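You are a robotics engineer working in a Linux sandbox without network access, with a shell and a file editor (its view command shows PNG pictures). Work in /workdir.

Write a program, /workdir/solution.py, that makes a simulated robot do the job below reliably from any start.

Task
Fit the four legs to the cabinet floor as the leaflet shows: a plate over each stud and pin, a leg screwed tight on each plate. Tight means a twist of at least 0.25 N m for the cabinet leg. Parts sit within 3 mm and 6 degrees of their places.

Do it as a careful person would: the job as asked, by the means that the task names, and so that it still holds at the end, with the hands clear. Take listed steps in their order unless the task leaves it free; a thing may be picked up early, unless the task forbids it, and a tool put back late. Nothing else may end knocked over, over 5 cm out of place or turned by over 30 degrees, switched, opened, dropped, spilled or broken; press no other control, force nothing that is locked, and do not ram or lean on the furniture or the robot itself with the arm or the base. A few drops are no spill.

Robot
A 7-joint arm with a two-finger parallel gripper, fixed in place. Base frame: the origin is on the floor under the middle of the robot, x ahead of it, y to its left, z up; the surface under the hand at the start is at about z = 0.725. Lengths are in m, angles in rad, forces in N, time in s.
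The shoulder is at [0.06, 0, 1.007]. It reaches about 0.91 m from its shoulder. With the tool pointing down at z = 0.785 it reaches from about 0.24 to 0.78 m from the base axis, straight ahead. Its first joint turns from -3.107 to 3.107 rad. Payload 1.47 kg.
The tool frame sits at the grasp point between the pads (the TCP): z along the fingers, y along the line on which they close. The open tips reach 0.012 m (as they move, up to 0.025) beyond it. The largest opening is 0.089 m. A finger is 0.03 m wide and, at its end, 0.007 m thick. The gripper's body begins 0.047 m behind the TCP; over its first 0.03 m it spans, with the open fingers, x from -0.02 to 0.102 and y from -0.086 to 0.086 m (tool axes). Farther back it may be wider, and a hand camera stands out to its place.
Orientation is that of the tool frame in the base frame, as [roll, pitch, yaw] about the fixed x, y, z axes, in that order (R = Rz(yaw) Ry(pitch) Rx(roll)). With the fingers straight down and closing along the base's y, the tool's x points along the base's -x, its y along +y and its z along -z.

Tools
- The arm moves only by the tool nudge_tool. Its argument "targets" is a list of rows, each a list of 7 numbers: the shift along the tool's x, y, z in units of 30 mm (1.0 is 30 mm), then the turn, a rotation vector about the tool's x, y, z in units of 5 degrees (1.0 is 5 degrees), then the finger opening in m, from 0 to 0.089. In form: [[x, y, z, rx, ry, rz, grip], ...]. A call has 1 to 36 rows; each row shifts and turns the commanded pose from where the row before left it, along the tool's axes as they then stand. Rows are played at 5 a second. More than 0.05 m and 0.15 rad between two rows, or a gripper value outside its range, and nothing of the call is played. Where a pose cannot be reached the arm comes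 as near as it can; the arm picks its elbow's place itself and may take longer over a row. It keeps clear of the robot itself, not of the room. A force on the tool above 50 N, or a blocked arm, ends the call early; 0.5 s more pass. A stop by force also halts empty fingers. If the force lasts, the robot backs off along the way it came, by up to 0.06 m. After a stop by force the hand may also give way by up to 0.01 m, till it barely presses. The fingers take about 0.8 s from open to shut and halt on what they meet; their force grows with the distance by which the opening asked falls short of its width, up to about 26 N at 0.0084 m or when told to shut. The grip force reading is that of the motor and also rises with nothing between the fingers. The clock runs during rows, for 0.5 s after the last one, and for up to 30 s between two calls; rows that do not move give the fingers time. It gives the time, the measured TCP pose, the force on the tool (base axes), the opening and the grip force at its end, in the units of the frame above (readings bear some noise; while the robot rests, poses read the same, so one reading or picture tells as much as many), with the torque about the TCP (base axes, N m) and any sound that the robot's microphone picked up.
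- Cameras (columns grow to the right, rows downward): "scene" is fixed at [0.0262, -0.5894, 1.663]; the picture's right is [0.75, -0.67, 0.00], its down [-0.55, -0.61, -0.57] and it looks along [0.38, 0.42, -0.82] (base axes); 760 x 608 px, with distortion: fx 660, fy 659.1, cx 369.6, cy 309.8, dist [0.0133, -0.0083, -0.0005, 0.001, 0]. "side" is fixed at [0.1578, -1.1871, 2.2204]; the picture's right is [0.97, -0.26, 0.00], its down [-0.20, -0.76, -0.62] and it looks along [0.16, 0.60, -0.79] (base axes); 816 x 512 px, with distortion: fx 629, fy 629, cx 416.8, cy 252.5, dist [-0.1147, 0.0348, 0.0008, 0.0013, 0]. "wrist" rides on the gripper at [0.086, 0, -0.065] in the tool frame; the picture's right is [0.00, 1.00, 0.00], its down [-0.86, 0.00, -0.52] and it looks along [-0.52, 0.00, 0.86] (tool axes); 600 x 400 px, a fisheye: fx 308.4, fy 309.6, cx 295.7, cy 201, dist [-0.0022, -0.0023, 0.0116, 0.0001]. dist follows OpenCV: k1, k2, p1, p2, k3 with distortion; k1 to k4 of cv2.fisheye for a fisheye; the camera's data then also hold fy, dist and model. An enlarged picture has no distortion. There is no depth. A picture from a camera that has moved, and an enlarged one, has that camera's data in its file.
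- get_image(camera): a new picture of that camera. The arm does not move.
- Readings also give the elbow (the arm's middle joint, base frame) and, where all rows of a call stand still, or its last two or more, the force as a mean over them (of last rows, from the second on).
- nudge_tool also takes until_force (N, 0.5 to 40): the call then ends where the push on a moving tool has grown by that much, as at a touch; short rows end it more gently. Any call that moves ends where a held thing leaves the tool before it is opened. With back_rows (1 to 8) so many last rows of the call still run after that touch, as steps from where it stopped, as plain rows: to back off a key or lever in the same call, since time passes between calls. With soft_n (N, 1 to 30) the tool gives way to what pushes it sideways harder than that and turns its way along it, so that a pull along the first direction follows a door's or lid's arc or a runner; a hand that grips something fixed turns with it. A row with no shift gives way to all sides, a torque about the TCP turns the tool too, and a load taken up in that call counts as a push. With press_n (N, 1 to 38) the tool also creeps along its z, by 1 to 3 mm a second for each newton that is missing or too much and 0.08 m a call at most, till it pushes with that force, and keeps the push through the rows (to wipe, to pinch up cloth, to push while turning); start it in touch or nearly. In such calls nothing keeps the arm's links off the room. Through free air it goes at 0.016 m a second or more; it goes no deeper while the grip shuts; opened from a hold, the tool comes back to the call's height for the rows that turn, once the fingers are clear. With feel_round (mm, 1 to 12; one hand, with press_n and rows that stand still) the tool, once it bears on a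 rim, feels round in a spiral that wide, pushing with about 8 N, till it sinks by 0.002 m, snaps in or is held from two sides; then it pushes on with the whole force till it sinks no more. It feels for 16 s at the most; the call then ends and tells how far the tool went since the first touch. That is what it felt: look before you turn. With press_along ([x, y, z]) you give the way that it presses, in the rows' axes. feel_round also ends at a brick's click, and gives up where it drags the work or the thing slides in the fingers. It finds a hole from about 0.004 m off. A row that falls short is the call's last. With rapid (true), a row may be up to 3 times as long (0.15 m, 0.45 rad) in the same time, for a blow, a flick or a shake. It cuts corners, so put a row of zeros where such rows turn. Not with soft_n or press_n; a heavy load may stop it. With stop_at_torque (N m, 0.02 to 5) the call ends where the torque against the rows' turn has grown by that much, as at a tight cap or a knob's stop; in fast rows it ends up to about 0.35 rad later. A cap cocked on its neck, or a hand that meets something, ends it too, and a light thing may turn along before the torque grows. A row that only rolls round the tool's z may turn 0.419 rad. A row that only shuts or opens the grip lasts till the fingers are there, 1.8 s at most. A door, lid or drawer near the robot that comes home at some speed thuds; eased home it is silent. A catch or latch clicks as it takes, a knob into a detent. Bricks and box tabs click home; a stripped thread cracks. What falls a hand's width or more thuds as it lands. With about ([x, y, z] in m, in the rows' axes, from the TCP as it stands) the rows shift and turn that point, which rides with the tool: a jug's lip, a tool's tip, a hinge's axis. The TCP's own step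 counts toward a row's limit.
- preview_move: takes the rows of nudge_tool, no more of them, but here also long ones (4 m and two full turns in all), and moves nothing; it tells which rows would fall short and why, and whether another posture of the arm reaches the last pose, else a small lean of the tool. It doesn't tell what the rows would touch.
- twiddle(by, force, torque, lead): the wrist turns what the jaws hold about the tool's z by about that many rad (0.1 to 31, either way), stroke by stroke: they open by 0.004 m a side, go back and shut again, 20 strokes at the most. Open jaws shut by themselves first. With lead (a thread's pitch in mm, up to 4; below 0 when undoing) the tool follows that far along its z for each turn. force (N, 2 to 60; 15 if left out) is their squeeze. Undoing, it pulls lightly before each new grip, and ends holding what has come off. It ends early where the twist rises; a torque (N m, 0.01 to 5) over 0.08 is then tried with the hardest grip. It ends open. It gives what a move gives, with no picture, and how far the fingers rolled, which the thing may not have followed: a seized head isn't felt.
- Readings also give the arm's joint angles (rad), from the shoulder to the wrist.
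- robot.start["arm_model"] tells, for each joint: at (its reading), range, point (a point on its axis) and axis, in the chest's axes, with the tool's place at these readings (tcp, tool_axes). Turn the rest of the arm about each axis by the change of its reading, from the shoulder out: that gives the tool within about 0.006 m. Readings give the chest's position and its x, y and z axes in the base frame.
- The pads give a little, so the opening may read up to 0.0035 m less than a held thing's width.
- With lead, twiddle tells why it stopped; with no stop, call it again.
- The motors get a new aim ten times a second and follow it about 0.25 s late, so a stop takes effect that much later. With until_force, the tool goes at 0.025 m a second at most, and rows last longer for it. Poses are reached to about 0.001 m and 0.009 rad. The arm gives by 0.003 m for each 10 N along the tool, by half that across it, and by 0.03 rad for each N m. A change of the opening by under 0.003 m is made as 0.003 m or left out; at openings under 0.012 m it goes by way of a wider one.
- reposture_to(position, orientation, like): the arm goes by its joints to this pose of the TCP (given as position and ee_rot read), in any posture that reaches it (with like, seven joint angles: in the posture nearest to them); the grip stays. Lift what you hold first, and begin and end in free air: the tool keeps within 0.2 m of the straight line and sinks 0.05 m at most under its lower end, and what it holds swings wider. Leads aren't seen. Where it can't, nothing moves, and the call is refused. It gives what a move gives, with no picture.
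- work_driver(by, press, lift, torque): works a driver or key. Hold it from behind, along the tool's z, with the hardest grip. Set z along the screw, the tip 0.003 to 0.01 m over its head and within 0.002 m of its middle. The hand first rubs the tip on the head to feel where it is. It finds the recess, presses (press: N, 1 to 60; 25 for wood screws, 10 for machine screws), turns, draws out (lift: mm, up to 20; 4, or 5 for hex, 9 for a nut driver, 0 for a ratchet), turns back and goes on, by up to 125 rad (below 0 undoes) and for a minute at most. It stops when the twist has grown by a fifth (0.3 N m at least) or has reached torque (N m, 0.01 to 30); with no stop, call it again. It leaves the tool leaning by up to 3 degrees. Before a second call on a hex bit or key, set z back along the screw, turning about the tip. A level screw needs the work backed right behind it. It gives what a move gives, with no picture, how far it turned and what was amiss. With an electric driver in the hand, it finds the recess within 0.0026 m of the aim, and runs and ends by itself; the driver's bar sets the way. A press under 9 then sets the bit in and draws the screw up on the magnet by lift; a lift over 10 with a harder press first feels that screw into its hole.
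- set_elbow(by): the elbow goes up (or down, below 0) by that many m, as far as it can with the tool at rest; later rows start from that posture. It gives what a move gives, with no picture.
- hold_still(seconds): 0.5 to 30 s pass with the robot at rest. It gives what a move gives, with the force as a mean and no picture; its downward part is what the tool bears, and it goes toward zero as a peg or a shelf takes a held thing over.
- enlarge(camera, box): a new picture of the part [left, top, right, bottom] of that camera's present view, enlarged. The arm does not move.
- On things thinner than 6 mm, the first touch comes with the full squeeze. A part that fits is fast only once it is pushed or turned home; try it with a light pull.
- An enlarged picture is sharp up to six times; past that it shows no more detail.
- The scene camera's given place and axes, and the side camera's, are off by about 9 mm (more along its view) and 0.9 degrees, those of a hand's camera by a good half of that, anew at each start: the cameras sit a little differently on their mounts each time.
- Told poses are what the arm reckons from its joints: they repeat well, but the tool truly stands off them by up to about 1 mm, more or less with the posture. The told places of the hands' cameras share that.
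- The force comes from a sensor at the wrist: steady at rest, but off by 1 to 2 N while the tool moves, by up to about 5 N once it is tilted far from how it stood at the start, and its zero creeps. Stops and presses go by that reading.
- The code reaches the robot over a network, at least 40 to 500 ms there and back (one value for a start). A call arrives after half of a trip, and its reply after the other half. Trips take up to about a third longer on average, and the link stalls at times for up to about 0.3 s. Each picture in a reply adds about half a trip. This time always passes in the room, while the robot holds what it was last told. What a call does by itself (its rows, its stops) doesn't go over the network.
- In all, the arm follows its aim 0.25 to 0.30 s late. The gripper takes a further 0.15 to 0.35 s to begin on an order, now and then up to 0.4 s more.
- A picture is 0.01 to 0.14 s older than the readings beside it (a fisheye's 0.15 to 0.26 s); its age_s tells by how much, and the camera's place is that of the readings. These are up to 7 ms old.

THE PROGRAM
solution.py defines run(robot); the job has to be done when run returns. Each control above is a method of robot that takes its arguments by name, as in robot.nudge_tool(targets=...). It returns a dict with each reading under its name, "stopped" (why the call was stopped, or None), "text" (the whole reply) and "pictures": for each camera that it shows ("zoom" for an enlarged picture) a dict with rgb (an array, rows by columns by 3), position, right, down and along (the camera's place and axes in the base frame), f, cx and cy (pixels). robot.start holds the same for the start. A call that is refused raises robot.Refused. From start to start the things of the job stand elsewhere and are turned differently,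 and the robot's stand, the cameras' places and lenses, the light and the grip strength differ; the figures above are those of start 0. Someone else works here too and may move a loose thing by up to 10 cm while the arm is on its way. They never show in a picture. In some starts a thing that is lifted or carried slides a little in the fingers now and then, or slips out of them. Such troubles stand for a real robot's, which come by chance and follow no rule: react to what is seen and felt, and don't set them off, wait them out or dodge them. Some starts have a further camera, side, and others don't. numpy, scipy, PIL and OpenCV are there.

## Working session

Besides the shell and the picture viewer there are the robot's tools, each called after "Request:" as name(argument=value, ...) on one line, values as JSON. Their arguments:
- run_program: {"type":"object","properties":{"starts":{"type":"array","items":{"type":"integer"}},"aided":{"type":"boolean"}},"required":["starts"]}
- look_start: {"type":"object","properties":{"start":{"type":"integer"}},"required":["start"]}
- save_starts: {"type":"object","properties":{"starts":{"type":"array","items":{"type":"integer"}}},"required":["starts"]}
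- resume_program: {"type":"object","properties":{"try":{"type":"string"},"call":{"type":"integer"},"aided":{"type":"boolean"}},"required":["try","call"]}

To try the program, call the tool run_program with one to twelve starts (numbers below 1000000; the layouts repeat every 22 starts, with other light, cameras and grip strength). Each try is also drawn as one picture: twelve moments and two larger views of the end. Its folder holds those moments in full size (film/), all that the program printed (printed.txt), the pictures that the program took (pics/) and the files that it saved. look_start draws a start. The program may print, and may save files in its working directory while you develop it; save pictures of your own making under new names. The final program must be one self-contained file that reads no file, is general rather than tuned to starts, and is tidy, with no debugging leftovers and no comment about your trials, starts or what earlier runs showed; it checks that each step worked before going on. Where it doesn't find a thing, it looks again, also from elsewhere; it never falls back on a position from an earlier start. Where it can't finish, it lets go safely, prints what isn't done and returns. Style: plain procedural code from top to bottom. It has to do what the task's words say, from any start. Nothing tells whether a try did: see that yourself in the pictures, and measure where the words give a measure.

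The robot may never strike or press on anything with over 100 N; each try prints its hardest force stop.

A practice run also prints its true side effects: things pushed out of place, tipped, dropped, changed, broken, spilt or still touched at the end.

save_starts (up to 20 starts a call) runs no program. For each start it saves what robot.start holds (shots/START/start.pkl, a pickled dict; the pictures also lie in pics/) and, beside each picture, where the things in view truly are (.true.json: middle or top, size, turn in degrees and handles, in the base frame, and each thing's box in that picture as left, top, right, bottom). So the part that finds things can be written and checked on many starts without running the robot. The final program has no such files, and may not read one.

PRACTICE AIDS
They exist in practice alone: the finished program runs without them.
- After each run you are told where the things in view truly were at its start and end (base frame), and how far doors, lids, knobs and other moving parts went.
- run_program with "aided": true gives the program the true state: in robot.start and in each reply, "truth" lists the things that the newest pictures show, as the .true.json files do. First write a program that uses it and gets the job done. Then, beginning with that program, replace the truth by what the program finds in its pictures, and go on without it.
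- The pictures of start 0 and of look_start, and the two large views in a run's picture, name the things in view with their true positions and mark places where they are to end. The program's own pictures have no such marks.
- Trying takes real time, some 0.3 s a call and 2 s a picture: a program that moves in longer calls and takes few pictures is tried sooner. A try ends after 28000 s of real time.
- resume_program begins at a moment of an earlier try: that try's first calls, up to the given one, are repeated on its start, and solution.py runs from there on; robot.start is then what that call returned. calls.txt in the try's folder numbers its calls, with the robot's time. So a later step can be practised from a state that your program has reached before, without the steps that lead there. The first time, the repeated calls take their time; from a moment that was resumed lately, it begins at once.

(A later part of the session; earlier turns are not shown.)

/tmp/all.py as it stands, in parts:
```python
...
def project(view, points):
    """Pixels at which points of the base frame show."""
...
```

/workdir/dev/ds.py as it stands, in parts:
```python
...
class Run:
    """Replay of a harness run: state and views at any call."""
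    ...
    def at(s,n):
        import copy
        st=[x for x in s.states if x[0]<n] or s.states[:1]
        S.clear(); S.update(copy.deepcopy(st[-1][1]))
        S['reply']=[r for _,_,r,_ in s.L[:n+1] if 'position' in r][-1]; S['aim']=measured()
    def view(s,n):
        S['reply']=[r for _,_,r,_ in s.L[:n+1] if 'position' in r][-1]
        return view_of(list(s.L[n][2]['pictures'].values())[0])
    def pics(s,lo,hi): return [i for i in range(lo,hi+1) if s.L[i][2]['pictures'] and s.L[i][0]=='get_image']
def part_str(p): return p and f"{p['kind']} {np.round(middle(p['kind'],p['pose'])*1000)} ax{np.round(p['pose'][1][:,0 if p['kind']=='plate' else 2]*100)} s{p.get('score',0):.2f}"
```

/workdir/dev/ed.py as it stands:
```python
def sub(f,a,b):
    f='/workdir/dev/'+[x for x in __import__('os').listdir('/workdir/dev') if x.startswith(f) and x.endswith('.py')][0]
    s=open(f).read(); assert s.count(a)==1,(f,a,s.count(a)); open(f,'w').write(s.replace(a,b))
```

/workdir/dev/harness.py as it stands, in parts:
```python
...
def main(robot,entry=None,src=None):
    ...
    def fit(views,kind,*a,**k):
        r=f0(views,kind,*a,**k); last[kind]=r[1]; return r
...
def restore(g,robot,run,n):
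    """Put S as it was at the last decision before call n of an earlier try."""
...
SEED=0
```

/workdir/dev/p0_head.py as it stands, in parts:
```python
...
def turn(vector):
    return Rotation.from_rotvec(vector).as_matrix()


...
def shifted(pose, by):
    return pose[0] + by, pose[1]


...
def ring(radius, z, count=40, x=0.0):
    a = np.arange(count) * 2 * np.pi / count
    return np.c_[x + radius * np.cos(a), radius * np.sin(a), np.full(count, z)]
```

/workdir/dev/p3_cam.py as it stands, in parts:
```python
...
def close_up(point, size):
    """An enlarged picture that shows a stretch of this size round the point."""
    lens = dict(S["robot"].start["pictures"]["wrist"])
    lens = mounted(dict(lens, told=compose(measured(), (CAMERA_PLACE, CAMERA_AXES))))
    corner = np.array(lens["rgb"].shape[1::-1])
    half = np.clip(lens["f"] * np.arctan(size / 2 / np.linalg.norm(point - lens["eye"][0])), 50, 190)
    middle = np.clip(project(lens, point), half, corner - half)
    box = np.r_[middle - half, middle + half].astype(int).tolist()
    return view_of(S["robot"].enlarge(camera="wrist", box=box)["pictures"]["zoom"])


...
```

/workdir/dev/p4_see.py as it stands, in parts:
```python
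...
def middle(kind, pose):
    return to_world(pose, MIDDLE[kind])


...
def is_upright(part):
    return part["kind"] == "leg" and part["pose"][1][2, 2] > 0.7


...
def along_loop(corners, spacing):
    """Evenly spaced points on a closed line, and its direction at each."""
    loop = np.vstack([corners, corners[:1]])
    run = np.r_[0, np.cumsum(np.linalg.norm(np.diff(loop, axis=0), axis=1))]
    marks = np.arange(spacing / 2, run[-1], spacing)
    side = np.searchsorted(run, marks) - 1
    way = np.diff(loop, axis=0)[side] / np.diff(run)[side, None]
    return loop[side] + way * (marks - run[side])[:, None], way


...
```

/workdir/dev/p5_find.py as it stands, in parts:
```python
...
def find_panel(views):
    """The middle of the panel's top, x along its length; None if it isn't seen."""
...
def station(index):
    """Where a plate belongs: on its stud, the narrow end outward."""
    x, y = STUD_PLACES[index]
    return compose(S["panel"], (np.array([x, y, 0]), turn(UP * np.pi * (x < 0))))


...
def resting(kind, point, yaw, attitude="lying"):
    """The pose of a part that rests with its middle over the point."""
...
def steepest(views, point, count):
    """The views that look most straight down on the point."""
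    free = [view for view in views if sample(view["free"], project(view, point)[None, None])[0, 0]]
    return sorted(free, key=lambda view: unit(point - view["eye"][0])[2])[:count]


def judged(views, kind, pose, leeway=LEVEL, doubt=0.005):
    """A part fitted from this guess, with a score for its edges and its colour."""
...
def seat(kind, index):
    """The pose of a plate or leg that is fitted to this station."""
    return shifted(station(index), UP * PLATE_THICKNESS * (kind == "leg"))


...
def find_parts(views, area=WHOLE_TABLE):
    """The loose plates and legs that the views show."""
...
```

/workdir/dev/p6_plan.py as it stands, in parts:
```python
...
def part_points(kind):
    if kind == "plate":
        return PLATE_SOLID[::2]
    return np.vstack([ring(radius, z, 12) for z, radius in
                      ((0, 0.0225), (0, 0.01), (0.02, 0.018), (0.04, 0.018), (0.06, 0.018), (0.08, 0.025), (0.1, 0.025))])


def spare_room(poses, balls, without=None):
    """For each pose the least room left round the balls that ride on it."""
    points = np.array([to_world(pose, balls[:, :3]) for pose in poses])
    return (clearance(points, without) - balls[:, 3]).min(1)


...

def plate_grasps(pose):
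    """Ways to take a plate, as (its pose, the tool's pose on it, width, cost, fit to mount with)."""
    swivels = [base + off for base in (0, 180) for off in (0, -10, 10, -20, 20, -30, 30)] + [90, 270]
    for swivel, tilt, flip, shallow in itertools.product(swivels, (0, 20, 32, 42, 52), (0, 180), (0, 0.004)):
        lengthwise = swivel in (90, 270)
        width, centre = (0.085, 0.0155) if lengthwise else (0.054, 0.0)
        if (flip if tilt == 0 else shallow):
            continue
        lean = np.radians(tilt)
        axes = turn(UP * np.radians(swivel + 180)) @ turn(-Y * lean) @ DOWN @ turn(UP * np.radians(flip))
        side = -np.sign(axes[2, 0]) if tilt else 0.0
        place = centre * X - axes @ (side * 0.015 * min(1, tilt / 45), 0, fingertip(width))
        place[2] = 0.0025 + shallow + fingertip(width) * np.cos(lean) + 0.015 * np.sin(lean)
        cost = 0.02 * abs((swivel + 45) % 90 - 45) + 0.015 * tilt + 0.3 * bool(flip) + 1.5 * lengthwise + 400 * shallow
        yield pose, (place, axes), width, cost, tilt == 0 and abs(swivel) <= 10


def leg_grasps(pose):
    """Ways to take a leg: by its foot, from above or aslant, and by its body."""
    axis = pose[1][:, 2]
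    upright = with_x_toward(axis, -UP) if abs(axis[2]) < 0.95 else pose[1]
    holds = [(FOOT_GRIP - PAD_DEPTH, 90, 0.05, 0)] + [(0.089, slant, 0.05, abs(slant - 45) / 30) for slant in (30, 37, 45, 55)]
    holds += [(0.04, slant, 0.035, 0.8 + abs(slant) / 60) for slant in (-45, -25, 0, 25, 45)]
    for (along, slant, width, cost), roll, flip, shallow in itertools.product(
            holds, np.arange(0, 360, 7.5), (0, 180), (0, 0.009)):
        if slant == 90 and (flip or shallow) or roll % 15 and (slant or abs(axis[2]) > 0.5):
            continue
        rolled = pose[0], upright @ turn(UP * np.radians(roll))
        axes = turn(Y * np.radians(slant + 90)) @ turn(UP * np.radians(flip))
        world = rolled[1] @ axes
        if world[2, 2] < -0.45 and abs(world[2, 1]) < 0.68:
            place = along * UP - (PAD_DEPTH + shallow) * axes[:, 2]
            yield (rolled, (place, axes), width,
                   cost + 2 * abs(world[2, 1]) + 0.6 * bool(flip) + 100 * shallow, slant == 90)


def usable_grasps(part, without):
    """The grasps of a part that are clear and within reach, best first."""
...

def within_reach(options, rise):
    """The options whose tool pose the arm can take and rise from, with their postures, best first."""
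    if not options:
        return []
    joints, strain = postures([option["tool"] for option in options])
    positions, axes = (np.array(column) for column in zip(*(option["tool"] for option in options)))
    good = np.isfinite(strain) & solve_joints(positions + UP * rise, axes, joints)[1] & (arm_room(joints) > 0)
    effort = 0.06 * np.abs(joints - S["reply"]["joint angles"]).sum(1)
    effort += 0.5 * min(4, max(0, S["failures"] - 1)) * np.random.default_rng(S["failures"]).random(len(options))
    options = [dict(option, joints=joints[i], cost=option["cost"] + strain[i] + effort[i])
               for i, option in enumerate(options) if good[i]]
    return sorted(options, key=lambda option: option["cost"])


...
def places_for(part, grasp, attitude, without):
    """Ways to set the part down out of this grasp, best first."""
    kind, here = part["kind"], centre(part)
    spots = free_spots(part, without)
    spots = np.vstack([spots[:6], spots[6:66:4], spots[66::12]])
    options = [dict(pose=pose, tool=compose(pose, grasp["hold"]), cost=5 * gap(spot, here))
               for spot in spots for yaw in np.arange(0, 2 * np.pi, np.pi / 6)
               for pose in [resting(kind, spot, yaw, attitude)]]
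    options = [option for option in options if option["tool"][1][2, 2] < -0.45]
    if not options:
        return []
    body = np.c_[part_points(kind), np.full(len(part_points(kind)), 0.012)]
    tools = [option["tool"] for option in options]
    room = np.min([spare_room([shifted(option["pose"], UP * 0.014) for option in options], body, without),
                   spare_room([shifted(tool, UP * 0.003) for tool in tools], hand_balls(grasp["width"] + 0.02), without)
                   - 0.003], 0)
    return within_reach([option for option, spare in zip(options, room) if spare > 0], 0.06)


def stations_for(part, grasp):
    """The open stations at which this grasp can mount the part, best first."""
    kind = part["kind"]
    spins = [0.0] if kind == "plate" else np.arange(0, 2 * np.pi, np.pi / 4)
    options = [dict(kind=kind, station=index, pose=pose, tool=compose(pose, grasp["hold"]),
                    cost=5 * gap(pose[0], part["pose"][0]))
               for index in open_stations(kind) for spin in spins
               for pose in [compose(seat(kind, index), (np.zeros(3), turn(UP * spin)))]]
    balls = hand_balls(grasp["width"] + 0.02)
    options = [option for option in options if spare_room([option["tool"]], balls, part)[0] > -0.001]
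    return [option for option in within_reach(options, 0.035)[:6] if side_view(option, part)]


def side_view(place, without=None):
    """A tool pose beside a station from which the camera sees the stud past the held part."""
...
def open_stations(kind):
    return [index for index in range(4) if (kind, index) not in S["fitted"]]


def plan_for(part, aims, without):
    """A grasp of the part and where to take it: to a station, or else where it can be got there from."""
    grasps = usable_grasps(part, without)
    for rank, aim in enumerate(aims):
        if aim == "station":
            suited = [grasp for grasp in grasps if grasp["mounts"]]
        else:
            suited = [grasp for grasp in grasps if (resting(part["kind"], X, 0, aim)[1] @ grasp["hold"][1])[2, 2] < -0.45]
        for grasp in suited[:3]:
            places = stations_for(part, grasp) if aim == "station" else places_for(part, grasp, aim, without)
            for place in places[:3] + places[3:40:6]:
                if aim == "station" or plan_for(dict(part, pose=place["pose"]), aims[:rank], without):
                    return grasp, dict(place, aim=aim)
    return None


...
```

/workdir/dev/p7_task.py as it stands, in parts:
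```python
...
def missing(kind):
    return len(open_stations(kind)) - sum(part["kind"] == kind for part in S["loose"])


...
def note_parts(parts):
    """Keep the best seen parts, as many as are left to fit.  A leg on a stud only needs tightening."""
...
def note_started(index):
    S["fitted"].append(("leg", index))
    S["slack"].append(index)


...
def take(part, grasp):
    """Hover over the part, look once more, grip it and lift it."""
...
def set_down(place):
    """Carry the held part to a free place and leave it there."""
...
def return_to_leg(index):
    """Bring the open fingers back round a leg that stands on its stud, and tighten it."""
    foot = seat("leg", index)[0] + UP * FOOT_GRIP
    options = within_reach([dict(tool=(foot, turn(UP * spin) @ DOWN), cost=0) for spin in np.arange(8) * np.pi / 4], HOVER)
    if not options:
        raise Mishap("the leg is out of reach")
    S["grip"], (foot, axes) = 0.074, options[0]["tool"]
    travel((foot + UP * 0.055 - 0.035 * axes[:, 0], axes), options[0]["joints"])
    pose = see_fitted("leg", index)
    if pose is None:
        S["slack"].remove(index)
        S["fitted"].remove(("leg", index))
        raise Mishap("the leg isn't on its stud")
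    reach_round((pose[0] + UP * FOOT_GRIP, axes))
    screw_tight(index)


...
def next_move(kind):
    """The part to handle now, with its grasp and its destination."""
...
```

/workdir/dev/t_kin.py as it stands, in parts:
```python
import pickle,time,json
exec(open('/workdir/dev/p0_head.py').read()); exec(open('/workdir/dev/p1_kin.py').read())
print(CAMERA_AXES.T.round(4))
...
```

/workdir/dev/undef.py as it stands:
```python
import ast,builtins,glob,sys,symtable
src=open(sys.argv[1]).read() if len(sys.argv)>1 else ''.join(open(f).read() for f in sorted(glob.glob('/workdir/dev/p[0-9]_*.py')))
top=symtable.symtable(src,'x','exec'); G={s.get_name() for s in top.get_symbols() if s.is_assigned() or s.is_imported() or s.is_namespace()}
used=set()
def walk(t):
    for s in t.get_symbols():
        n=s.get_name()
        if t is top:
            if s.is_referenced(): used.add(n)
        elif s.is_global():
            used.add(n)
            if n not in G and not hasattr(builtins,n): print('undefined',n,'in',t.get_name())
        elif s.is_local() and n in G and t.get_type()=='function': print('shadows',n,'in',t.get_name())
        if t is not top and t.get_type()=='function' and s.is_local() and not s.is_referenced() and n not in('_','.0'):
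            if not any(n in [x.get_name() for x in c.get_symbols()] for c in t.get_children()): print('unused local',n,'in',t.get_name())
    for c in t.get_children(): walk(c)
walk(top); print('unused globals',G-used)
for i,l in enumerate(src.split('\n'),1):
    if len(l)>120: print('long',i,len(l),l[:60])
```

```bash
cd /workdir/dev && cat > e1.py <<'EOF'
from ed import sub
sub('p6','def stations_for(part, grasp):','def stations_for(part, grasp, without):')
sub('p6','''spare_room([option["tool"]], balls, part)[0] > -0.001]''','''spare_room([option["tool"]], balls, without)[0] > -0.001]''')
sub('p6','if side_view(option, part)]','if side_view(option, without)]')
sub('p6','''    """A grasp of the part and where to take it: to a station, or else where it can be got there from."""
    grasps = usable_grasps(part, without)
    for rank, aim in enumerate(aims):
        if aim == "station":
            suited = [grasp for grasp in grasps if grasp["mounts"]]
        else:
            suited = [grasp for grasp in grasps if (resting(part["kind"], X, 0, aim)[1] @ grasp["hold"][1])[2, 2] < -0.45]
        for grasp in suited[:3]:
            places = stations_for(part, grasp) if aim == "station" else places_for(part, grasp, aim, without)
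''','''    """A grasp of the part and where to take it: to a station, or else to where it can be taken anew.

    aims lists the kinds of destination, the most wanted first.  The loose part named by without
    is no obstacle: it is the one being moved.
    """
    grasps = usable_grasps(part, without)
    for rank, aim in enumerate(aims):
        if aim == "station":
            suited = [grasp for grasp in grasps if grasp["mounts"]]
        else:
            at_rest = resting(part["kind"], X, 0, aim)[1]
            suited = [grasp for grasp in grasps if points_down(at_rest @ grasp["hold"][1])]
        for grasp in suited[:3]:
            places = stations_for(part, grasp, without) if aim == "station" else places_for(part, grasp, aim, without)
''')
sub('p6','''if option["tool"][1][2, 2] < -0.45]''','''if points_down(option["tool"][1])]''')
sub('p6','''if world[2, 2] < -0.45 and abs(world[2, 1]) < 0.68:''','''if points_down(world) and abs(world[2, 1]) < 0.68:''')
sub('p6','''def plate_grasps(pose):''','''def points_down(axes):
    return axes[2, 2] < -0.45


def plate_grasps(pose):''')
sub('p6','''    for swivel, tilt, flip, shallow in itertools.product(swivels, (0, 20, 32, 42, 52), (0, 180), (0, 0.004)):
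        lengthwise = swivel in (90, 270)
        width, centre = (0.085, 0.0155) if lengthwise else (0.054, 0.0)
        if (flip if tilt == 0 else shallow):
            continue
''','''    straight = [(0, 0, shallow) for shallow in (0, 0.004)]
    aslant = [(tilt, flip, 0) for tilt in (20, 32, 42, 52) for flip in (0, 180)]
    for swivel, (tilt, flip, shallow) in itertools.product(swivels, straight + aslant):
        lengthwise = swivel in (90, 270)
        width, along = (0.085, 0.0155) if lengthwise else (0.054, 0.0)
''')
sub('p6','place = centre * X - axes','place = along * X - axes')
sub('p6','''    holds = [(FOOT_GRIP - PAD_DEPTH, 90, 0.05, 0)] + [(0.089, slant, 0.05, abs(slant - 45) / 30) for slant in (30, 37, 45, 55)]
''','''    holds = [(FOOT_GRIP - PAD_DEPTH, 90, 0.05, 0)]
    holds += [(0.089, slant, 0.05, abs(slant - 45) / 30) for slant in (30, 37, 45, 55)]
''')
sub('p6','''    return np.vstack([ring(radius, z, 12) for z, radius in
                      ((0, 0.0225), (0, 0.01), (0.02, 0.018), (0.04, 0.018), (0.06, 0.018), (0.08, 0.025), (0.1, 0.025))])''',
'''    profile = (0, 0.0225), (0, 0.01), (0.02, 0.018), (0.04, 0.018), (0.06, 0.018), (0.08, 0.025), (0.1, 0.025)
    return np.vstack([ring(radius, z, 12) for z, radius in profile])''')
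sub('p6','def within_reach(options, rise):','def within_reach(options, lift):')
sub('p6','positions + UP * rise, axes','positions + UP * lift, axes')
sub('p7','''    options = within_reach([dict(tool=(foot, turn(UP * spin) @ DOWN), cost=0) for spin in np.arange(8) * np.pi / 4], HOVER)
''','''    spins = np.arange(0, 2 * np.pi, np.pi / 4)
    options = within_reach([dict(tool=(foot, turn(UP * spin) @ DOWN), cost=0) for spin in spins], HOVER)
''')
sub('p3','''    middle = np.clip(project(lens, point), half, corner - half)
    box = np.r_[middle - half, middle + half].astype(int).tolist()''','''    pixel = np.clip(project(lens, point), half, corner - half)
    box = np.r_[pixel - half, pixel + half].astype(int).tolist()''')
sub('p4','''    run = np.r_[0, np.cumsum(np.linalg.norm(np.diff(loop, axis=0), axis=1))]
    marks = np.arange(spacing / 2, run[-1], spacing)
    side = np.searchsorted(run, marks) - 1
    way = np.diff(loop, axis=0)[side] / np.diff(run)[side, None]
    return loop[side] + way * (marks - run[side])[:, None], way''','''    lengths = np.r_[0, np.cumsum(np.linalg.norm(np.diff(loop, axis=0), axis=1))]
    marks = np.arange(spacing / 2, lengths[-1], spacing)
    side = np.searchsorted(lengths, marks) - 1
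    way = np.diff(loop, axis=0)[side] / np.diff(lengths)[side, None]
    return loop[side] + way * (marks - lengths[side])[:, None], way''')
s=open('p1_kin.py').read().replace('swing','azimuth').rstrip('\n')+'\n\n'; open('p1_kin.py','w').write(s)
EOF
python e1.py && python undef.py | grep -v "unused local"; grep -n "swing" p*.py
cat >> harness.py <<'EOF'


def faults(plan):
    """entry that upsets the mounting at chosen moments; plan maps (kind, nth mount) to a fault's name"""
    def entry(g,robot):
        S=g['S']; count={'plate':0,'leg':0}; now=[None]; rng=np.random.default_rng(int(abs(robot.start['position'][0]*1e4+robot.start['position'][1]*1e5))+SEED)
        mount,centre_over,screw,is_caught,check=(g[n] for n in('mount','centre_over','screw_tight','is_caught','check_seated'))
        def drop(why):
            now[0]=None; S['held']=None; g['set_grip'](0.08); S['grip']=0; g['play']([S['aim']]*3); raise g['Mishap']('practice: '+why)
        def mount2(place):
            k=S['held']['kind']; count[k]+=1; now[0]=plan.get((k,count[k])); return mount(place)
        def centre2(pose,height):
            centre_over(pose,height)
            if now[0]=='over': drop('let go over the stud')
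            if now[0]=='off':
                g['move'](g['shifted'](S['aim'],0.003*g['heading'](rng.uniform(0,7))+0.006*g['UP'])); drop('let go beside the stud')
            if now[0]=='half':
                g['move'](g['shifted'](S['aim'],-0.008*g['UP']),0.001); drop('let go half way down')
        def screw2(i):
            if now[0]=='slack': now[0]=None; raise g['Mishap']('practice: screwing broken off')
            return screw(i)
        def check2(k,i):
            if now[0]=='check': now[0]=None; raise g['Mishap']('practice: check failed')
            return check(k,i)
        g.update(mount=mount2,centre_over=centre2,screw_tight=screw2,check_seated=check2)
        g['run'](robot)
    return entry
EOF
cat > ../solution.py <<'EOF'
import sys; sys.path.insert(0,'/workdir/dev')
import harness
def run(robot): harness.main(robot,harness.faults({('plate',1):'over',('plate',3):'off',('plate',5):'check',('leg',1):'slack',('leg',2):'over',('leg',3):'half',('leg',4):'check'}))
EOF
export OMP_NUM_THREADS=1 OPENBLAS_NUM_THREADS=1; cat > t_g.py <<'EOF'
from ds import *
R=Run('013_start14'); R.at(333)
p,g,pl=next_move('plate'); print(part_str(p),g['width'],pl['aim'],pl['pose'][0])
EOF
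python t_g.py
```

```text
shadows swing in survey_views
unused globals {'run'}
p6_plan.py:82:    To get round the leaflet the way may be drawn inward, spread wider or bent as the joints swing.
p7_task.py:4:SURVEYS = [[(0.52, 0.47, swing) for swing in (0.8, 0.27, -0.27, -0.8)],
p7_task.py:5:           [(0.38, 0.4, swing) for swing in (-0.9, -0.3, 0.3, 0.9)],
p7_task.py:6:           [(0.68, 0.42, swing) for swing in (0.75, 0.45, -0.45, -0.75)]]
p7_task.py:19:    for reach, distance, swing in stops:
p7_task.py:20:        spot = np.r_[S["shoulder"][:2], TABLE_HEIGHT] + reach * heading(swing)
p7_task.py:21:        if try_travel(looking_at(spot, distance, swing, 0.545)):
plate [394. 260. 749.] ax[47. 88. -0.] s0.59 0.085 lying [0.5001 0.3424 0.725 ]
```

Request:
run_program(starts=[15,18], aided=true)

```text
start 15: the program ran to its end; ended at 2495 s after 945 calls; force stops 0; side effects: none; picture: runs/014_start15/film.png
truly, at the start (base frame, m): cabinet floor panel middle [0.471, 0.205, 0.747], turned -88.0 degrees; leg plate middle [0.612, 0.591, 0.731], turned 144.0 degrees; leg plate middle [0.313, 0.526, 0.731], turned -67.0 degrees; leg plate middle [0.435, -0.084, 0.731], turned -179.0 degrees; leg plate middle [0.687, -0.217, 0.731], turned 60.0 degrees; cabinet leg middle [0.483, 0.688, 0.749], turned -165.0 degrees; cabinet leg middle [0.51, -0.219, 0.749], turned 56.0 degrees; cabinet leg middle [0.606, -0.109, 0.749], turned -10.0 degrees; cabinet leg middle [0.48, 0.535, 0.749], turned 20.0 degrees
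truly, at the end (base frame, m): cabinet floor panel middle [0.471, 0.205, 0.747], turned -88.0 degrees; leg plate middle [0.538, 0.413, 0.749], turned 91.0 degrees; leg plate middle [0.394, 0.409, 0.749], turned 91.0 degrees; leg plate middle [0.405, -0.002, 0.749], turned -89.0 degrees; leg plate middle [0.549, 0.002, 0.749], turned -88.0 degrees; cabinet leg middle [0.394, 0.512, 0.775], turned -172.0 degrees; cabinet leg middle [0.404, 0.013, 0.811], turned -178.0 degrees; cabinet leg middle [0.548, 0.017, 0.811], turned 77.0 degrees; cabinet leg middle [0.394, 0.393, 0.811], turned -161.0 degrees; long rail middle [0.555, -0.76, 0.734], turned 2.0 degrees; short stile middle [0.535, -0.86, 0.734], turned -176.0 degrees
[36] Trouble: practice: let go over the stud.
[109] Trouble: practice: let go beside the stud.
[185] Trouble: practice: check failed.
[281] Trouble: practice: screwing broken off.
[326] Trouble: practice: let go over the stud.
[404] Trouble: practice: let go half way down.
[487] Trouble: the place for the leg doesn't look as it should.
[543] Trouble: no plate can be seen and taken.
[590] Trouble: no plate can be seen and taken.
[633] Trouble: no plate can be seen and taken.
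[684] Trouble: no plate can be seen and taken.
[729] Trouble: no plate can be seen and taken.
[780] Trouble: no plate can be seen and taken.
[837] Trouble: no plate can be seen and taken.
[881] Trouble: no plate can be seen and taken.
[943] Trouble: no plate can be seen and taken.
[945] Not done: corner 1 has no plate; corner 1 has no leg; corner 2 has no leg; corner 4 has no leg; the leg at corner 3 isn't known to be tight.

start 18: the program ran to its end; ended at 1882 s after 776 calls; force stops 0; side effects: none; picture: runs/014_start18/film.png
truly, at the start (base frame, m): cabinet floor panel middle [0.516, 0.122, 0.747], turned -89.0 degrees; leg plate middle [0.716, 0.462, 0.731], turned -10.0 degrees; leg plate middle [0.555, 0.431, 0.731], turned 82.0 degrees; leg plate middle [0.351, -0.234, 0.731], turned 46.0 degrees; leg plate middle [0.739, -0.183, 0.731], turned -67.0 degrees; cabinet leg middle [0.425, 0.536, 0.749], turned 84.0 degrees; cabinet leg middle [0.474, -0.388, 0.749], turned -10.0 degrees; cabinet leg middle [0.467, -0.243, 0.749], turned -50.0 degrees; cabinet leg middle [0.56, 0.612, 0.749], turned 76.0 degrees
truly, at the end (base frame, m): cabinet floor panel middle [0.503, 0.041, 0.747], turned -82.0 degrees; leg plate middle [0.403, 0.235, 0.749], turned 98.0 degrees; leg plate middle [0.545, 0.255, 0.749], turned 98.0 degrees; leg plate middle [0.461, -0.172, 0.749], turned -82.0 degrees; leg plate middle [0.604, -0.152, 0.749], turned -82.0 degrees; cabinet leg middle [0.405, 0.219, 0.811], turned 113.0 degrees; cabinet leg middle [0.474, -0.388, 0.749], turned -10.0 degrees; cabinet leg middle [0.458, -0.157, 0.811], turned -4.0 degrees; cabinet leg middle [0.491, 0.211, 0.793], turned 137.0 degrees; leaflet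 middle [0.799, 0.17, 0.858], turned -90.0 degrees
[38] Trouble: practice: let go over the stud.
[103] Trouble: a plate slipped out of the fingers.
[166] Trouble: practice: check failed.
[274] Trouble: practice: screwing broken off.
[315] Trouble: practice: let go over the stud.
[368] Trouble: the place for the leg doesn't look as it should.
[409] Trouble: no plate can be seen and taken.
[451] Trouble: no plate can be seen and taken.
[490] Trouble: no plate can be seen and taken.
[531] Trouble: no plate can be seen and taken.
[570] Trouble: no plate can be seen and taken.
[614] Trouble: no plate can be seen and taken.
[654] Trouble: no plate can be seen and taken.
[694] Trouble: no plate can be seen and taken.
[736] Trouble: no plate can be seen and taken.
[774] Trouble: no plate can be seen and taken.
[776] Not done: corner 1 has no plate; corner 1 has no leg; corner 2 has no leg; corner 3 has no leg; the leg at corner 4 isn't known to be tight.
```

```bash
cd /workdir && cat > dev/nt.sh <<'EOF'
#!/bin/bash
# nt.sh RUN FROM TO : notes between two call numbers
awk -v a=$2 -v b=$3 '/^\[/{n=substr($1,2)+0} /^  #/{m=substr($1,2)+0; if(m>=a&&m<=b&&($0~/stop|force|thud|REFUSED|short|left|block/)&&($0!~/until_/ || $0~/thud|left the|block/)) print substr($0,1,220); next} n>=a&&n<=b{print substr($0,1,170)}' /workdir/runs/$1/notes.txt | sed 's/np.float64//g; s/ cpu[0-9.]*//; s/  */ /g'
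EOF
chmod +x dev/nt.sh; dev/nt.sh 014_start18 274 409 | grep -v "feel_to\|look_closer"
```

```text
[274 856s] PRINT Trouble: practice: screwing broken off.
[274 856s] > get_clear
[284 878s] survey panel [516.3 120.9 743. ] rv[-0. 0. 90.5] leaflet [705. 172.5 725. ] rv[0. 0. 0.]
 leg [ 473.9 -388. 748.8] ax[-98.3 18.1 3.6] s0.77
 leg [425.9 535.5 748.8] ax[ -9.6 -99.5 3.6] s0.67
 leg [560. 611.4 748.8] ax[-24.6 -96.9 3.6] s0.65
[284 880s] next_move leg [425.9 535.5 748.8] ax[ -9.6 -99.5 3.6] s0.67 -> upright [425.9 535.5 725. ] costs 1.8 0.8 w0.05 o0.074 z[ 4.5 46.7 -88.3]
[284 880s] > take
[287 893s] look_at_part leg [424.8 536.8 748.8] ax[ -9.8 -99.5 3.6] s0.80 found 0.85
[292 905s] > set_down
[294 914s] look_in_hand True [77.1 0.2 56.6] x[-51.2 0.6 85.9] z[-85.9 -0.7 -51.2] found 0.86
[299 932s] next_move leg [425.9 535.5 775. ] ax[ 0. 0. 100.] s1.00 -> station 0 [442.8 310.3 755. ] costs 0.1 1.4 w0.05 o0.074 z[ 0. -0. -100.]
[299 932s] > take
[301 939s] look_at_part leg [424.2 536.4 775. ] ax[ -0. 0. 100.] s0.67 found 0.74
[306 957s] > mount
[308 965s] see_seat [441.9 311.1 755. ] rv[-0. 0. 90.5] {'plate': (0.69), 'station': (0.64), 'stud': (0.76)}
[310 969s] look_in_hand True [ 0.1 -0.2 95.1] x[-100. -0. -0.2] z[ 0.2 -0.2 -100. ] found 0.90
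[313 975s] centre_over part off [ 0.2 -0.4 20.9] lag [-0.2 0.2 -0.2]
[315 983s] PRINT Trouble: practice: let go over the stud.
[315 983s] > get_clear
[345 1074s] survey panel [516.2 120.7 743. ] rv[ 0. 0. 90.4] leaflet [705. 172.5 725. ] rv[0. 0. 0.]
 leg [ 473.5 -388. 748.8] ax[-98.3 18. 3.6] s0.76
 leg [559.9 611.7 748.8] ax[-24.7 -96.8 3.6] s0.71
[345 1075s] next_move leg [559.9 611.7 748.8] ax[-24.7 -96.8 3.6] s0.71 -> upright [499.9 491.7 725. ] costs 1.0 1.5 w0.05 o0.074 z[ 11.6 45.4 -88.3]
[345 1075s] > take
[347 1093s] look_at_part leg [559.9 612.9 748.8] ax[-24.8 -96.8 3.6] s0.84 found 0.90
[352 1107s] > set_down
[354 1113s] look_in_hand True [76.3 -1.2 57. ] x[-51.2 0.9 85.9] z[-85.9 0.9 -51.2] found 0.86
[359 1131s] next_move leg [499.9 491.7 775. ] ax[ 0. 0. 100.] s1.00 -> station 0 [442.8 310.1 755. ] costs 0.2 1.3 w0.05 o0.074 z[ -0. -0. -100.]
[359 1131s] > take
[361 1136s] look_at_part leg [498.4 495.1 775. ] ax[ 0. 0. 100.] s0.64 found 0.72
[366 1148s] > mount
[368 1157s] PRINT Trouble: the place for the leg doesn't look as it should.
[368 1157s] > get_clear
[369 1162s] > put_back
[369 1162s] > set_down
[371 1168s] look_in_hand True [ 4.2 -0.7 94.8] x[-99.9 0.9 4.7] z[ -4.7 0.4 -99.9] found 0.93
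[409 1300s] survey panel [503.6 40.9 743. ] rv[ 0. 0. 98.2] leaflet [705. 172.5 725. ] rv[0. 0. 0.]
 leg [ 473.7 -387.7 748.8] ax[-98.3 17.8 3.6] s0.76
 leg [491.9 210.8 793. ] ax[ 0. -0. 100.] s0.75
 leg [403.9 226.9 793. ] ax[ -0. 0. 100.] s0.32
[409 1300s] PRINT Trouble: no plate can be seen and taken.
[409 1300s] > get_clear
```

```bash
cd /workdir && dev/nt.sh 014_start15 326 543 | grep -v "feel_to\|look_closer\|look_in_hand\|look_at_part\|> take\|> set_down"
```

```text
[326 1029s] PRINT Trouble: practice: let go over the stud.
[326 1029s] > get_clear
[371 1184s] survey panel [472. 205.9 743. ] rv[ 0. 0. 91.6] leaflet [680. 170. 725.] rv[0. 0. 3.4]
 leg [ 511.1 -219. 748.8] ax[-55.1 -83.3 3.6] s0.75
 leg [482.6 688.3 748.8] ax[96.5 26.1 3.6] s0.63
 leg [ 506.4 -753.2 748.8] ax[99.2 12.2 3.6] s0.35
[371 1185s] next_move leg [ 511.1 -219. 748.8] ax[-55.1 -83.3 3.6] s0.75 -> upright [ 511.1 -219. 725. ] costs 0.9 0.5 w0.05 o0.074 z[ 31.6 47.8 -82. ]
[386 1228s] next_move leg [ 511.1 -219. 775. ] ax[ 0. 0. 100.] s1.00 -> station 3 [405.3 14. 755. ] costs 0.3 1.8 w0.05 o0.074 z[ -0. -0. -100.]
[393 1247s] > mount
[396 1263s] see_seat [404.8 13.2 755. ] rv[ -0. 0. -88.5] {'plate': (0.64), 'station': (0.59), 'stud': (0.78)}
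[401 1273s] centre_over part off [ 0.4 0.1 20.2] lag [-0.2 -0.2 0.1]
[404 1283s] PRINT Trouble: practice: let go half way down.
[404 1283s] > get_clear
[442 1410s] survey panel [472.5 206.5 743. ] rv[ 0. 0. 91.5] leaflet [680. 172.5 725. ] rv[0. 0. 3.4]
 leg [482.7 690.3 748.8] ax[96.4 26.4 3.6] s0.65
 leg [ 506.9 -752.7 748.8] ax[99.3 10.9 3.6] s0.34
 leg [ 606.5 -749. 748.8] ax[99.2 12.1 3.6] s0.32
[442 1412s] next_move leg [482.7 690.3 748.8] ax[96.4 26.4 3.6] s0.65 -> lying [465.9 515.3 747. ] costs 3.6 1.5 w0.035 o0.059 z[ 70.6 19.4 -68.1]
[461 1506s] next_move leg [422.7 540.3 748.8] ax[-86.5 50. 3.6] s1.00 -> upright [422.7 540.3 725. ] costs 1.4 1.2 w0.05 o0.074 z[ 59. -34.1 -73.2]
[478 1560s] next_move leg [422.7 540.3 775. ] ax[ 0. 0. 100.] s1.00 -> station 0 [395.3 394.5 755. ] costs 0.3 1.0 w0.05 o0.074 z[ -0. 0. -100.]
[485 1581s] > mount
[487 1589s] PRINT Trouble: the place for the leg doesn't look as it should.
[487 1589s] > get_clear
[488 1591s] > put_back
 #537 nudge_t target=6 t=1299.3 p=[0.5913, -0.5681, 0.8906] F=[0.4, -0.9, -0.4] o=0.0888 q=[-0.6, 1.3, -1.3, 0.5, -1.7, -0.8, 2.8] ['out of reach, approached as far as the arm can: row 3 (row 3: the arm is stretched; s
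[543 1777s] survey panel [472.4 206.6 743. ] rv[ 0. 0. 91.5] leaflet [680. 170. 725.] rv[0. 0. 3.4]
 leg [394.2 513.4 775. ] ax[ 0. -0. 100.] s0.43
 leg [392.1 395.8 793. ] ax[ 0. 0. 100.] s0.39
 leg [ 507.6 -753.1 748.8] ax[99.1 12.6 3.6] s0.37
[543 1777s] PRINT Trouble: no plate can be seen and taken.
[543 1777s] > get_clear
```

```bash
cd /workdir/dev && export OMP_NUM_THREADS=1 OPENBLAS_NUM_THREADS=1 && cat > t_onstud.py <<'EOF'
from ds import *
import re
for name in sys.argv[1:]:
    R=Run(name); ends=[int(m) for m in re.findall(r'\[(\d+) \d+s\] survey',R.notes)]; clears=[int(m) for m in re.findall(r'\[(\d+) \d+s\] > get_clear',R.notes)]
    for e in ends[1:8]:
        c=max(x for x in clears if x<e); R.at(e+1)
        ids=R.pics(c,e)[:4]; V=[R.view(i) for i in ids]; S['panel']=find_panel(V) or S['panel']; out=[]
        for k,i in S['fitted']:
            if k=='plate':
                pose=shifted(seat('leg',i),UP*THREAD_LENGTH/2); p=judged(steepest(V,middle('leg',pose),2),'leg',pose,doubt=0.008)
                out.append(f"{i}{'L' if ('leg',i) in S['fitted'] else ' '}:{p['score']:.2f}/{gap(p['pose'][0],pose[0])*1000:.0f}")
        print(name,e,' '.join(out),flush=True)
EOF
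python t_onstud.py 014_start15 014_start18 013_start17 013_start16 & python t_onstud.py 010_start1 010_start3 010_start4 010_start7 010_start8 010_start11 013_start13 > /tmp/b.txt; wait; cat /tmp/b.txt
```

```text
014_start15 73 
014_start15 128 3 :-0.00/8
014_start15 197 3 :-0.00/8 0 :-0.01/2
014_start15 292 3 :-0.00/8 0 :-0.01/2 1 :-0.00/5 2L:0.50/1
014_start15 371 3 :-0.00/8 0 :0.62/1 1 :-0.00/7 2L:0.49/0
014_start15 442 3 :0.51/1 0 :0.63/1 1 :-0.00/7 2L:0.48/1
014_start15 543 3 :0.51/1 1 :-0.00/7 2L:0.47/0
014_start18 74 
014_start18 115 1 :-0.00/6
014_start18 177 1 :-0.00/6 2 :0.00/10
014_start18 284 1 :-0.00/6 2 :0.00/11 3L:0.57/1 0 :0.00/18
014_start18 345 1 :-0.00/6 2 :0.00/10 3L:0.53/2 0 :0.74/1
014_start18 409 1 :0.01/6 2 :-0.00/3 3L:0.61/1
014_start18 451 1 :0.00/6 2 :-0.00/7 3L:0.63/1
013_start17 50 
013_start17 90 
013_start17 118 
013_start17 268 0 :0.00/7 1 :-0.00/5 2 :-0.00/6 3 :0.00/14
013_start17 309 0 :0.00/8 1 :-0.00/5 2 :-0.01/6 3 :0.00/10
013_start17 348 0 :0.00/6 1 :-0.00/5 2 :-0.00/8 3 :0.00/12
013_start16 74 2 :0.00/8
013_start16 101 2 :0.00/7
013_start16 151 2 :0.00/8 0 :-0.00/4
013_start16 201 2 :0.00/7 0 :-0.00/5 3 :0.00/10
013_start16 354 2L:0.36/3 0 :-0.00/5 3 :-0.01/4 1L:0.40/2
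013_start16 390 2L:0.36/4 0 :-0.00/6 3 :-0.00/7 1L:0.38/1
013_start16 429 2L:0.34/6 0 :-0.00/5 3 :0.00/13 1L:0.43/1
010_start1 175 0 :0.00/6 3 :-0.00/7 1 :-0.00/3 2 :0.00/6
010_start4 41 
010_start4 60 
010_start4 153 3 :-0.00/7 2 :0.00/8 1 :-0.00/4 0 :-0.01/12
010_start4 287 3 :-0.00/7 2 :-0.00/7 1L:0.38/2 0L:0.49/2
010_start7 166 1 :-0.00/6 2 :-0.01/6 3L:0.49/2 0 :-0.00/6
010_start11 44 
010_start11 86 3 :0.00/15
013_start13 65 1 :0.00/9
013_start13 107 1 :0.00/9
013_start13 172 1 :0.00/8 2 :0.00/11 3 :-0.00/9
013_start13 401 1 :0.00/11 2L:0.38/2 3L:0.49/3 0L:0.49/3
```

```bash
cd /workdir/dev && cat > e2.py <<'EOF'
from ed import sub
sub('p5','''    """Poses of upright legs at the places where something dark fills a leg's height, and on the studs."""''','''    """Poses of upright legs at the places where something dark fills a leg's height."""''')
sub('p5','''    return [resting("leg", spot, 0.0, "upright") for spot in spots] + [
        shifted(seat("leg", index), UP * THREAD_LENGTH / 2) for kind, index in S["fitted"] if kind == "plate"]
''','''    return [resting("leg", spot, 0.0, "upright") for spot in spots]


def leg_on_stud(views, index):
    """Whether the views show a leg that stands on this station's stud."""
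    guess = shifted(seat("leg", index), UP * THREAD_LENGTH / 2)
    seen = judged(steepest(views, middle("leg", guess), 2), "leg", guess, doubt=0.008)
    return seen["score"] > 0.25 and gap(seen["pose"][0], guess[0]) < 0.012
''')
sub('p7','''            note_parts(find_parts(seen))
''','''            note_parts(seen)
''')
sub('p7','''def note_parts(parts):
    """Keep the best seen parts, as many as are left to fit.  A leg on a stud only needs tightening."""
    S["loose"] = []
    for part in parts:
        kind = part["kind"]
        studs = [index for index in open_stations("leg") if gap(station(index)[0], centre(part)) < 0.015]
        if studs and is_upright(part) and ("plate", studs[0]) in S["fitted"] and part["score"] > 0.45:
            note_started(studs[0])
        elif missing(kind) > 0:
            S["loose"].append(part)
''','''def note_parts(views):
    """Keep the best seen parts, as many as are left to fit.  A leg on a stud only needs tightening."""
    for index in open_stations("leg"):
        if ("plate", index) in S["fitted"] and leg_on_stud(views, index):
            note_started(index)
    S["loose"] = []
    for part in find_parts(views):
        if missing(part["kind"]) > 0:
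            S["loose"].append(part)
''')
sub('p7','''        if kind == "leg" and S["failures"] > 1:
            S["fitted"].remove(("plate", index))
''','')
sub('p7','''    """Move or fit one part: plates before legs, and legs that were left slack last."""
    kind = next((kind for kind in KINDS if open_stations(kind)), None)
    if kind is None:
        return return_to_leg(S["slack"][S["failures"] % len(S["slack"])])
    part, grasp, place = next_move(kind)
    take(part, grasp)
    return mount(place) if place["aim"] == "station" else set_down(place)
''','''    """Tighten a leg that was left slack, or else move or fit one part, plates before legs."""
    if S["slack"]:
        return_to_leg(S["slack"][0])
        return
    part, grasp, place = next_move("plate" if open_stations("plate") else "leg")
    take(part, grasp)
    if place["aim"] == "station":
        mount(place)
    else:
        set_down(place)
''')
EOF
python e2.py && python undef.py | grep -v "unused local"
cat > ../solution.py <<'EOF'
import sys; sys.path.insert(0,'/workdir/dev')
import harness
def entry(g,robot):
    S=harness.restore(g,robot,'014_start15',404)
    S['loose']=[]; S['held']=None; S['grip']=0; S['failures']=2
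    g['get_clear'](); g['survey'](); g['work'](); g['get_clear'](); print(g['left_to_do']())
def run(robot): harness.main(robot,entry)
EOF
```

```text
shadows swing in survey_views
unused globals {'run'}
```

Request:
resume_program(try="014_start15", call=404, aided=true)

```text
start 15: the program ran to its end; ended at 1656 s after 105 calls; force stops 0; side effects: none; picture: runs/015_start15/film.png
truly, at the start (base frame, m): cabinet floor panel middle [0.471, 0.205, 0.747], turned -88.0 degrees; leg plate middle [0.612, 0.591, 0.731], turned 144.0 degrees; leg plate middle [0.313, 0.526, 0.731], turned -67.0 degrees; leg plate middle [0.435, -0.084, 0.731], turned -179.0 degrees; leg plate middle [0.687, -0.217, 0.731], turned 60.0 degrees; cabinet leg middle [0.483, 0.688, 0.749], turned -165.0 degrees; cabinet leg middle [0.51, -0.219, 0.749], turned 56.0 degrees; cabinet leg middle [0.606, -0.109, 0.749], turned -10.0 degrees; cabinet leg middle [0.48, 0.535, 0.749], turned 20.0 degrees
truly, at the end (base frame, m): cabinet floor panel middle [0.469, 0.205, 0.747], turned -89.0 degrees; leg plate middle [0.538, 0.412, 0.749], turned 91.0 degrees; leg plate middle [0.394, 0.41, 0.749], turned 91.0 degrees; leg plate middle [0.401, -0.001, 0.749], turned -89.0 degrees; leg plate middle [0.545, 0.001, 0.749], turned -89.0 degrees; cabinet leg middle [0.538, 0.396, 0.805], turned -80.0 degrees; cabinet leg middle [0.401, 0.014, 0.805], turned 170.0 degrees; cabinet leg middle [0.545, 0.016, 0.805], turned 64.0 degrees; cabinet leg middle [0.394, 0.394, 0.805], turned -172.0 degrees; leaflet middle [0.774, 0.172, 0.858], turned -86.0 degrees
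[]
```

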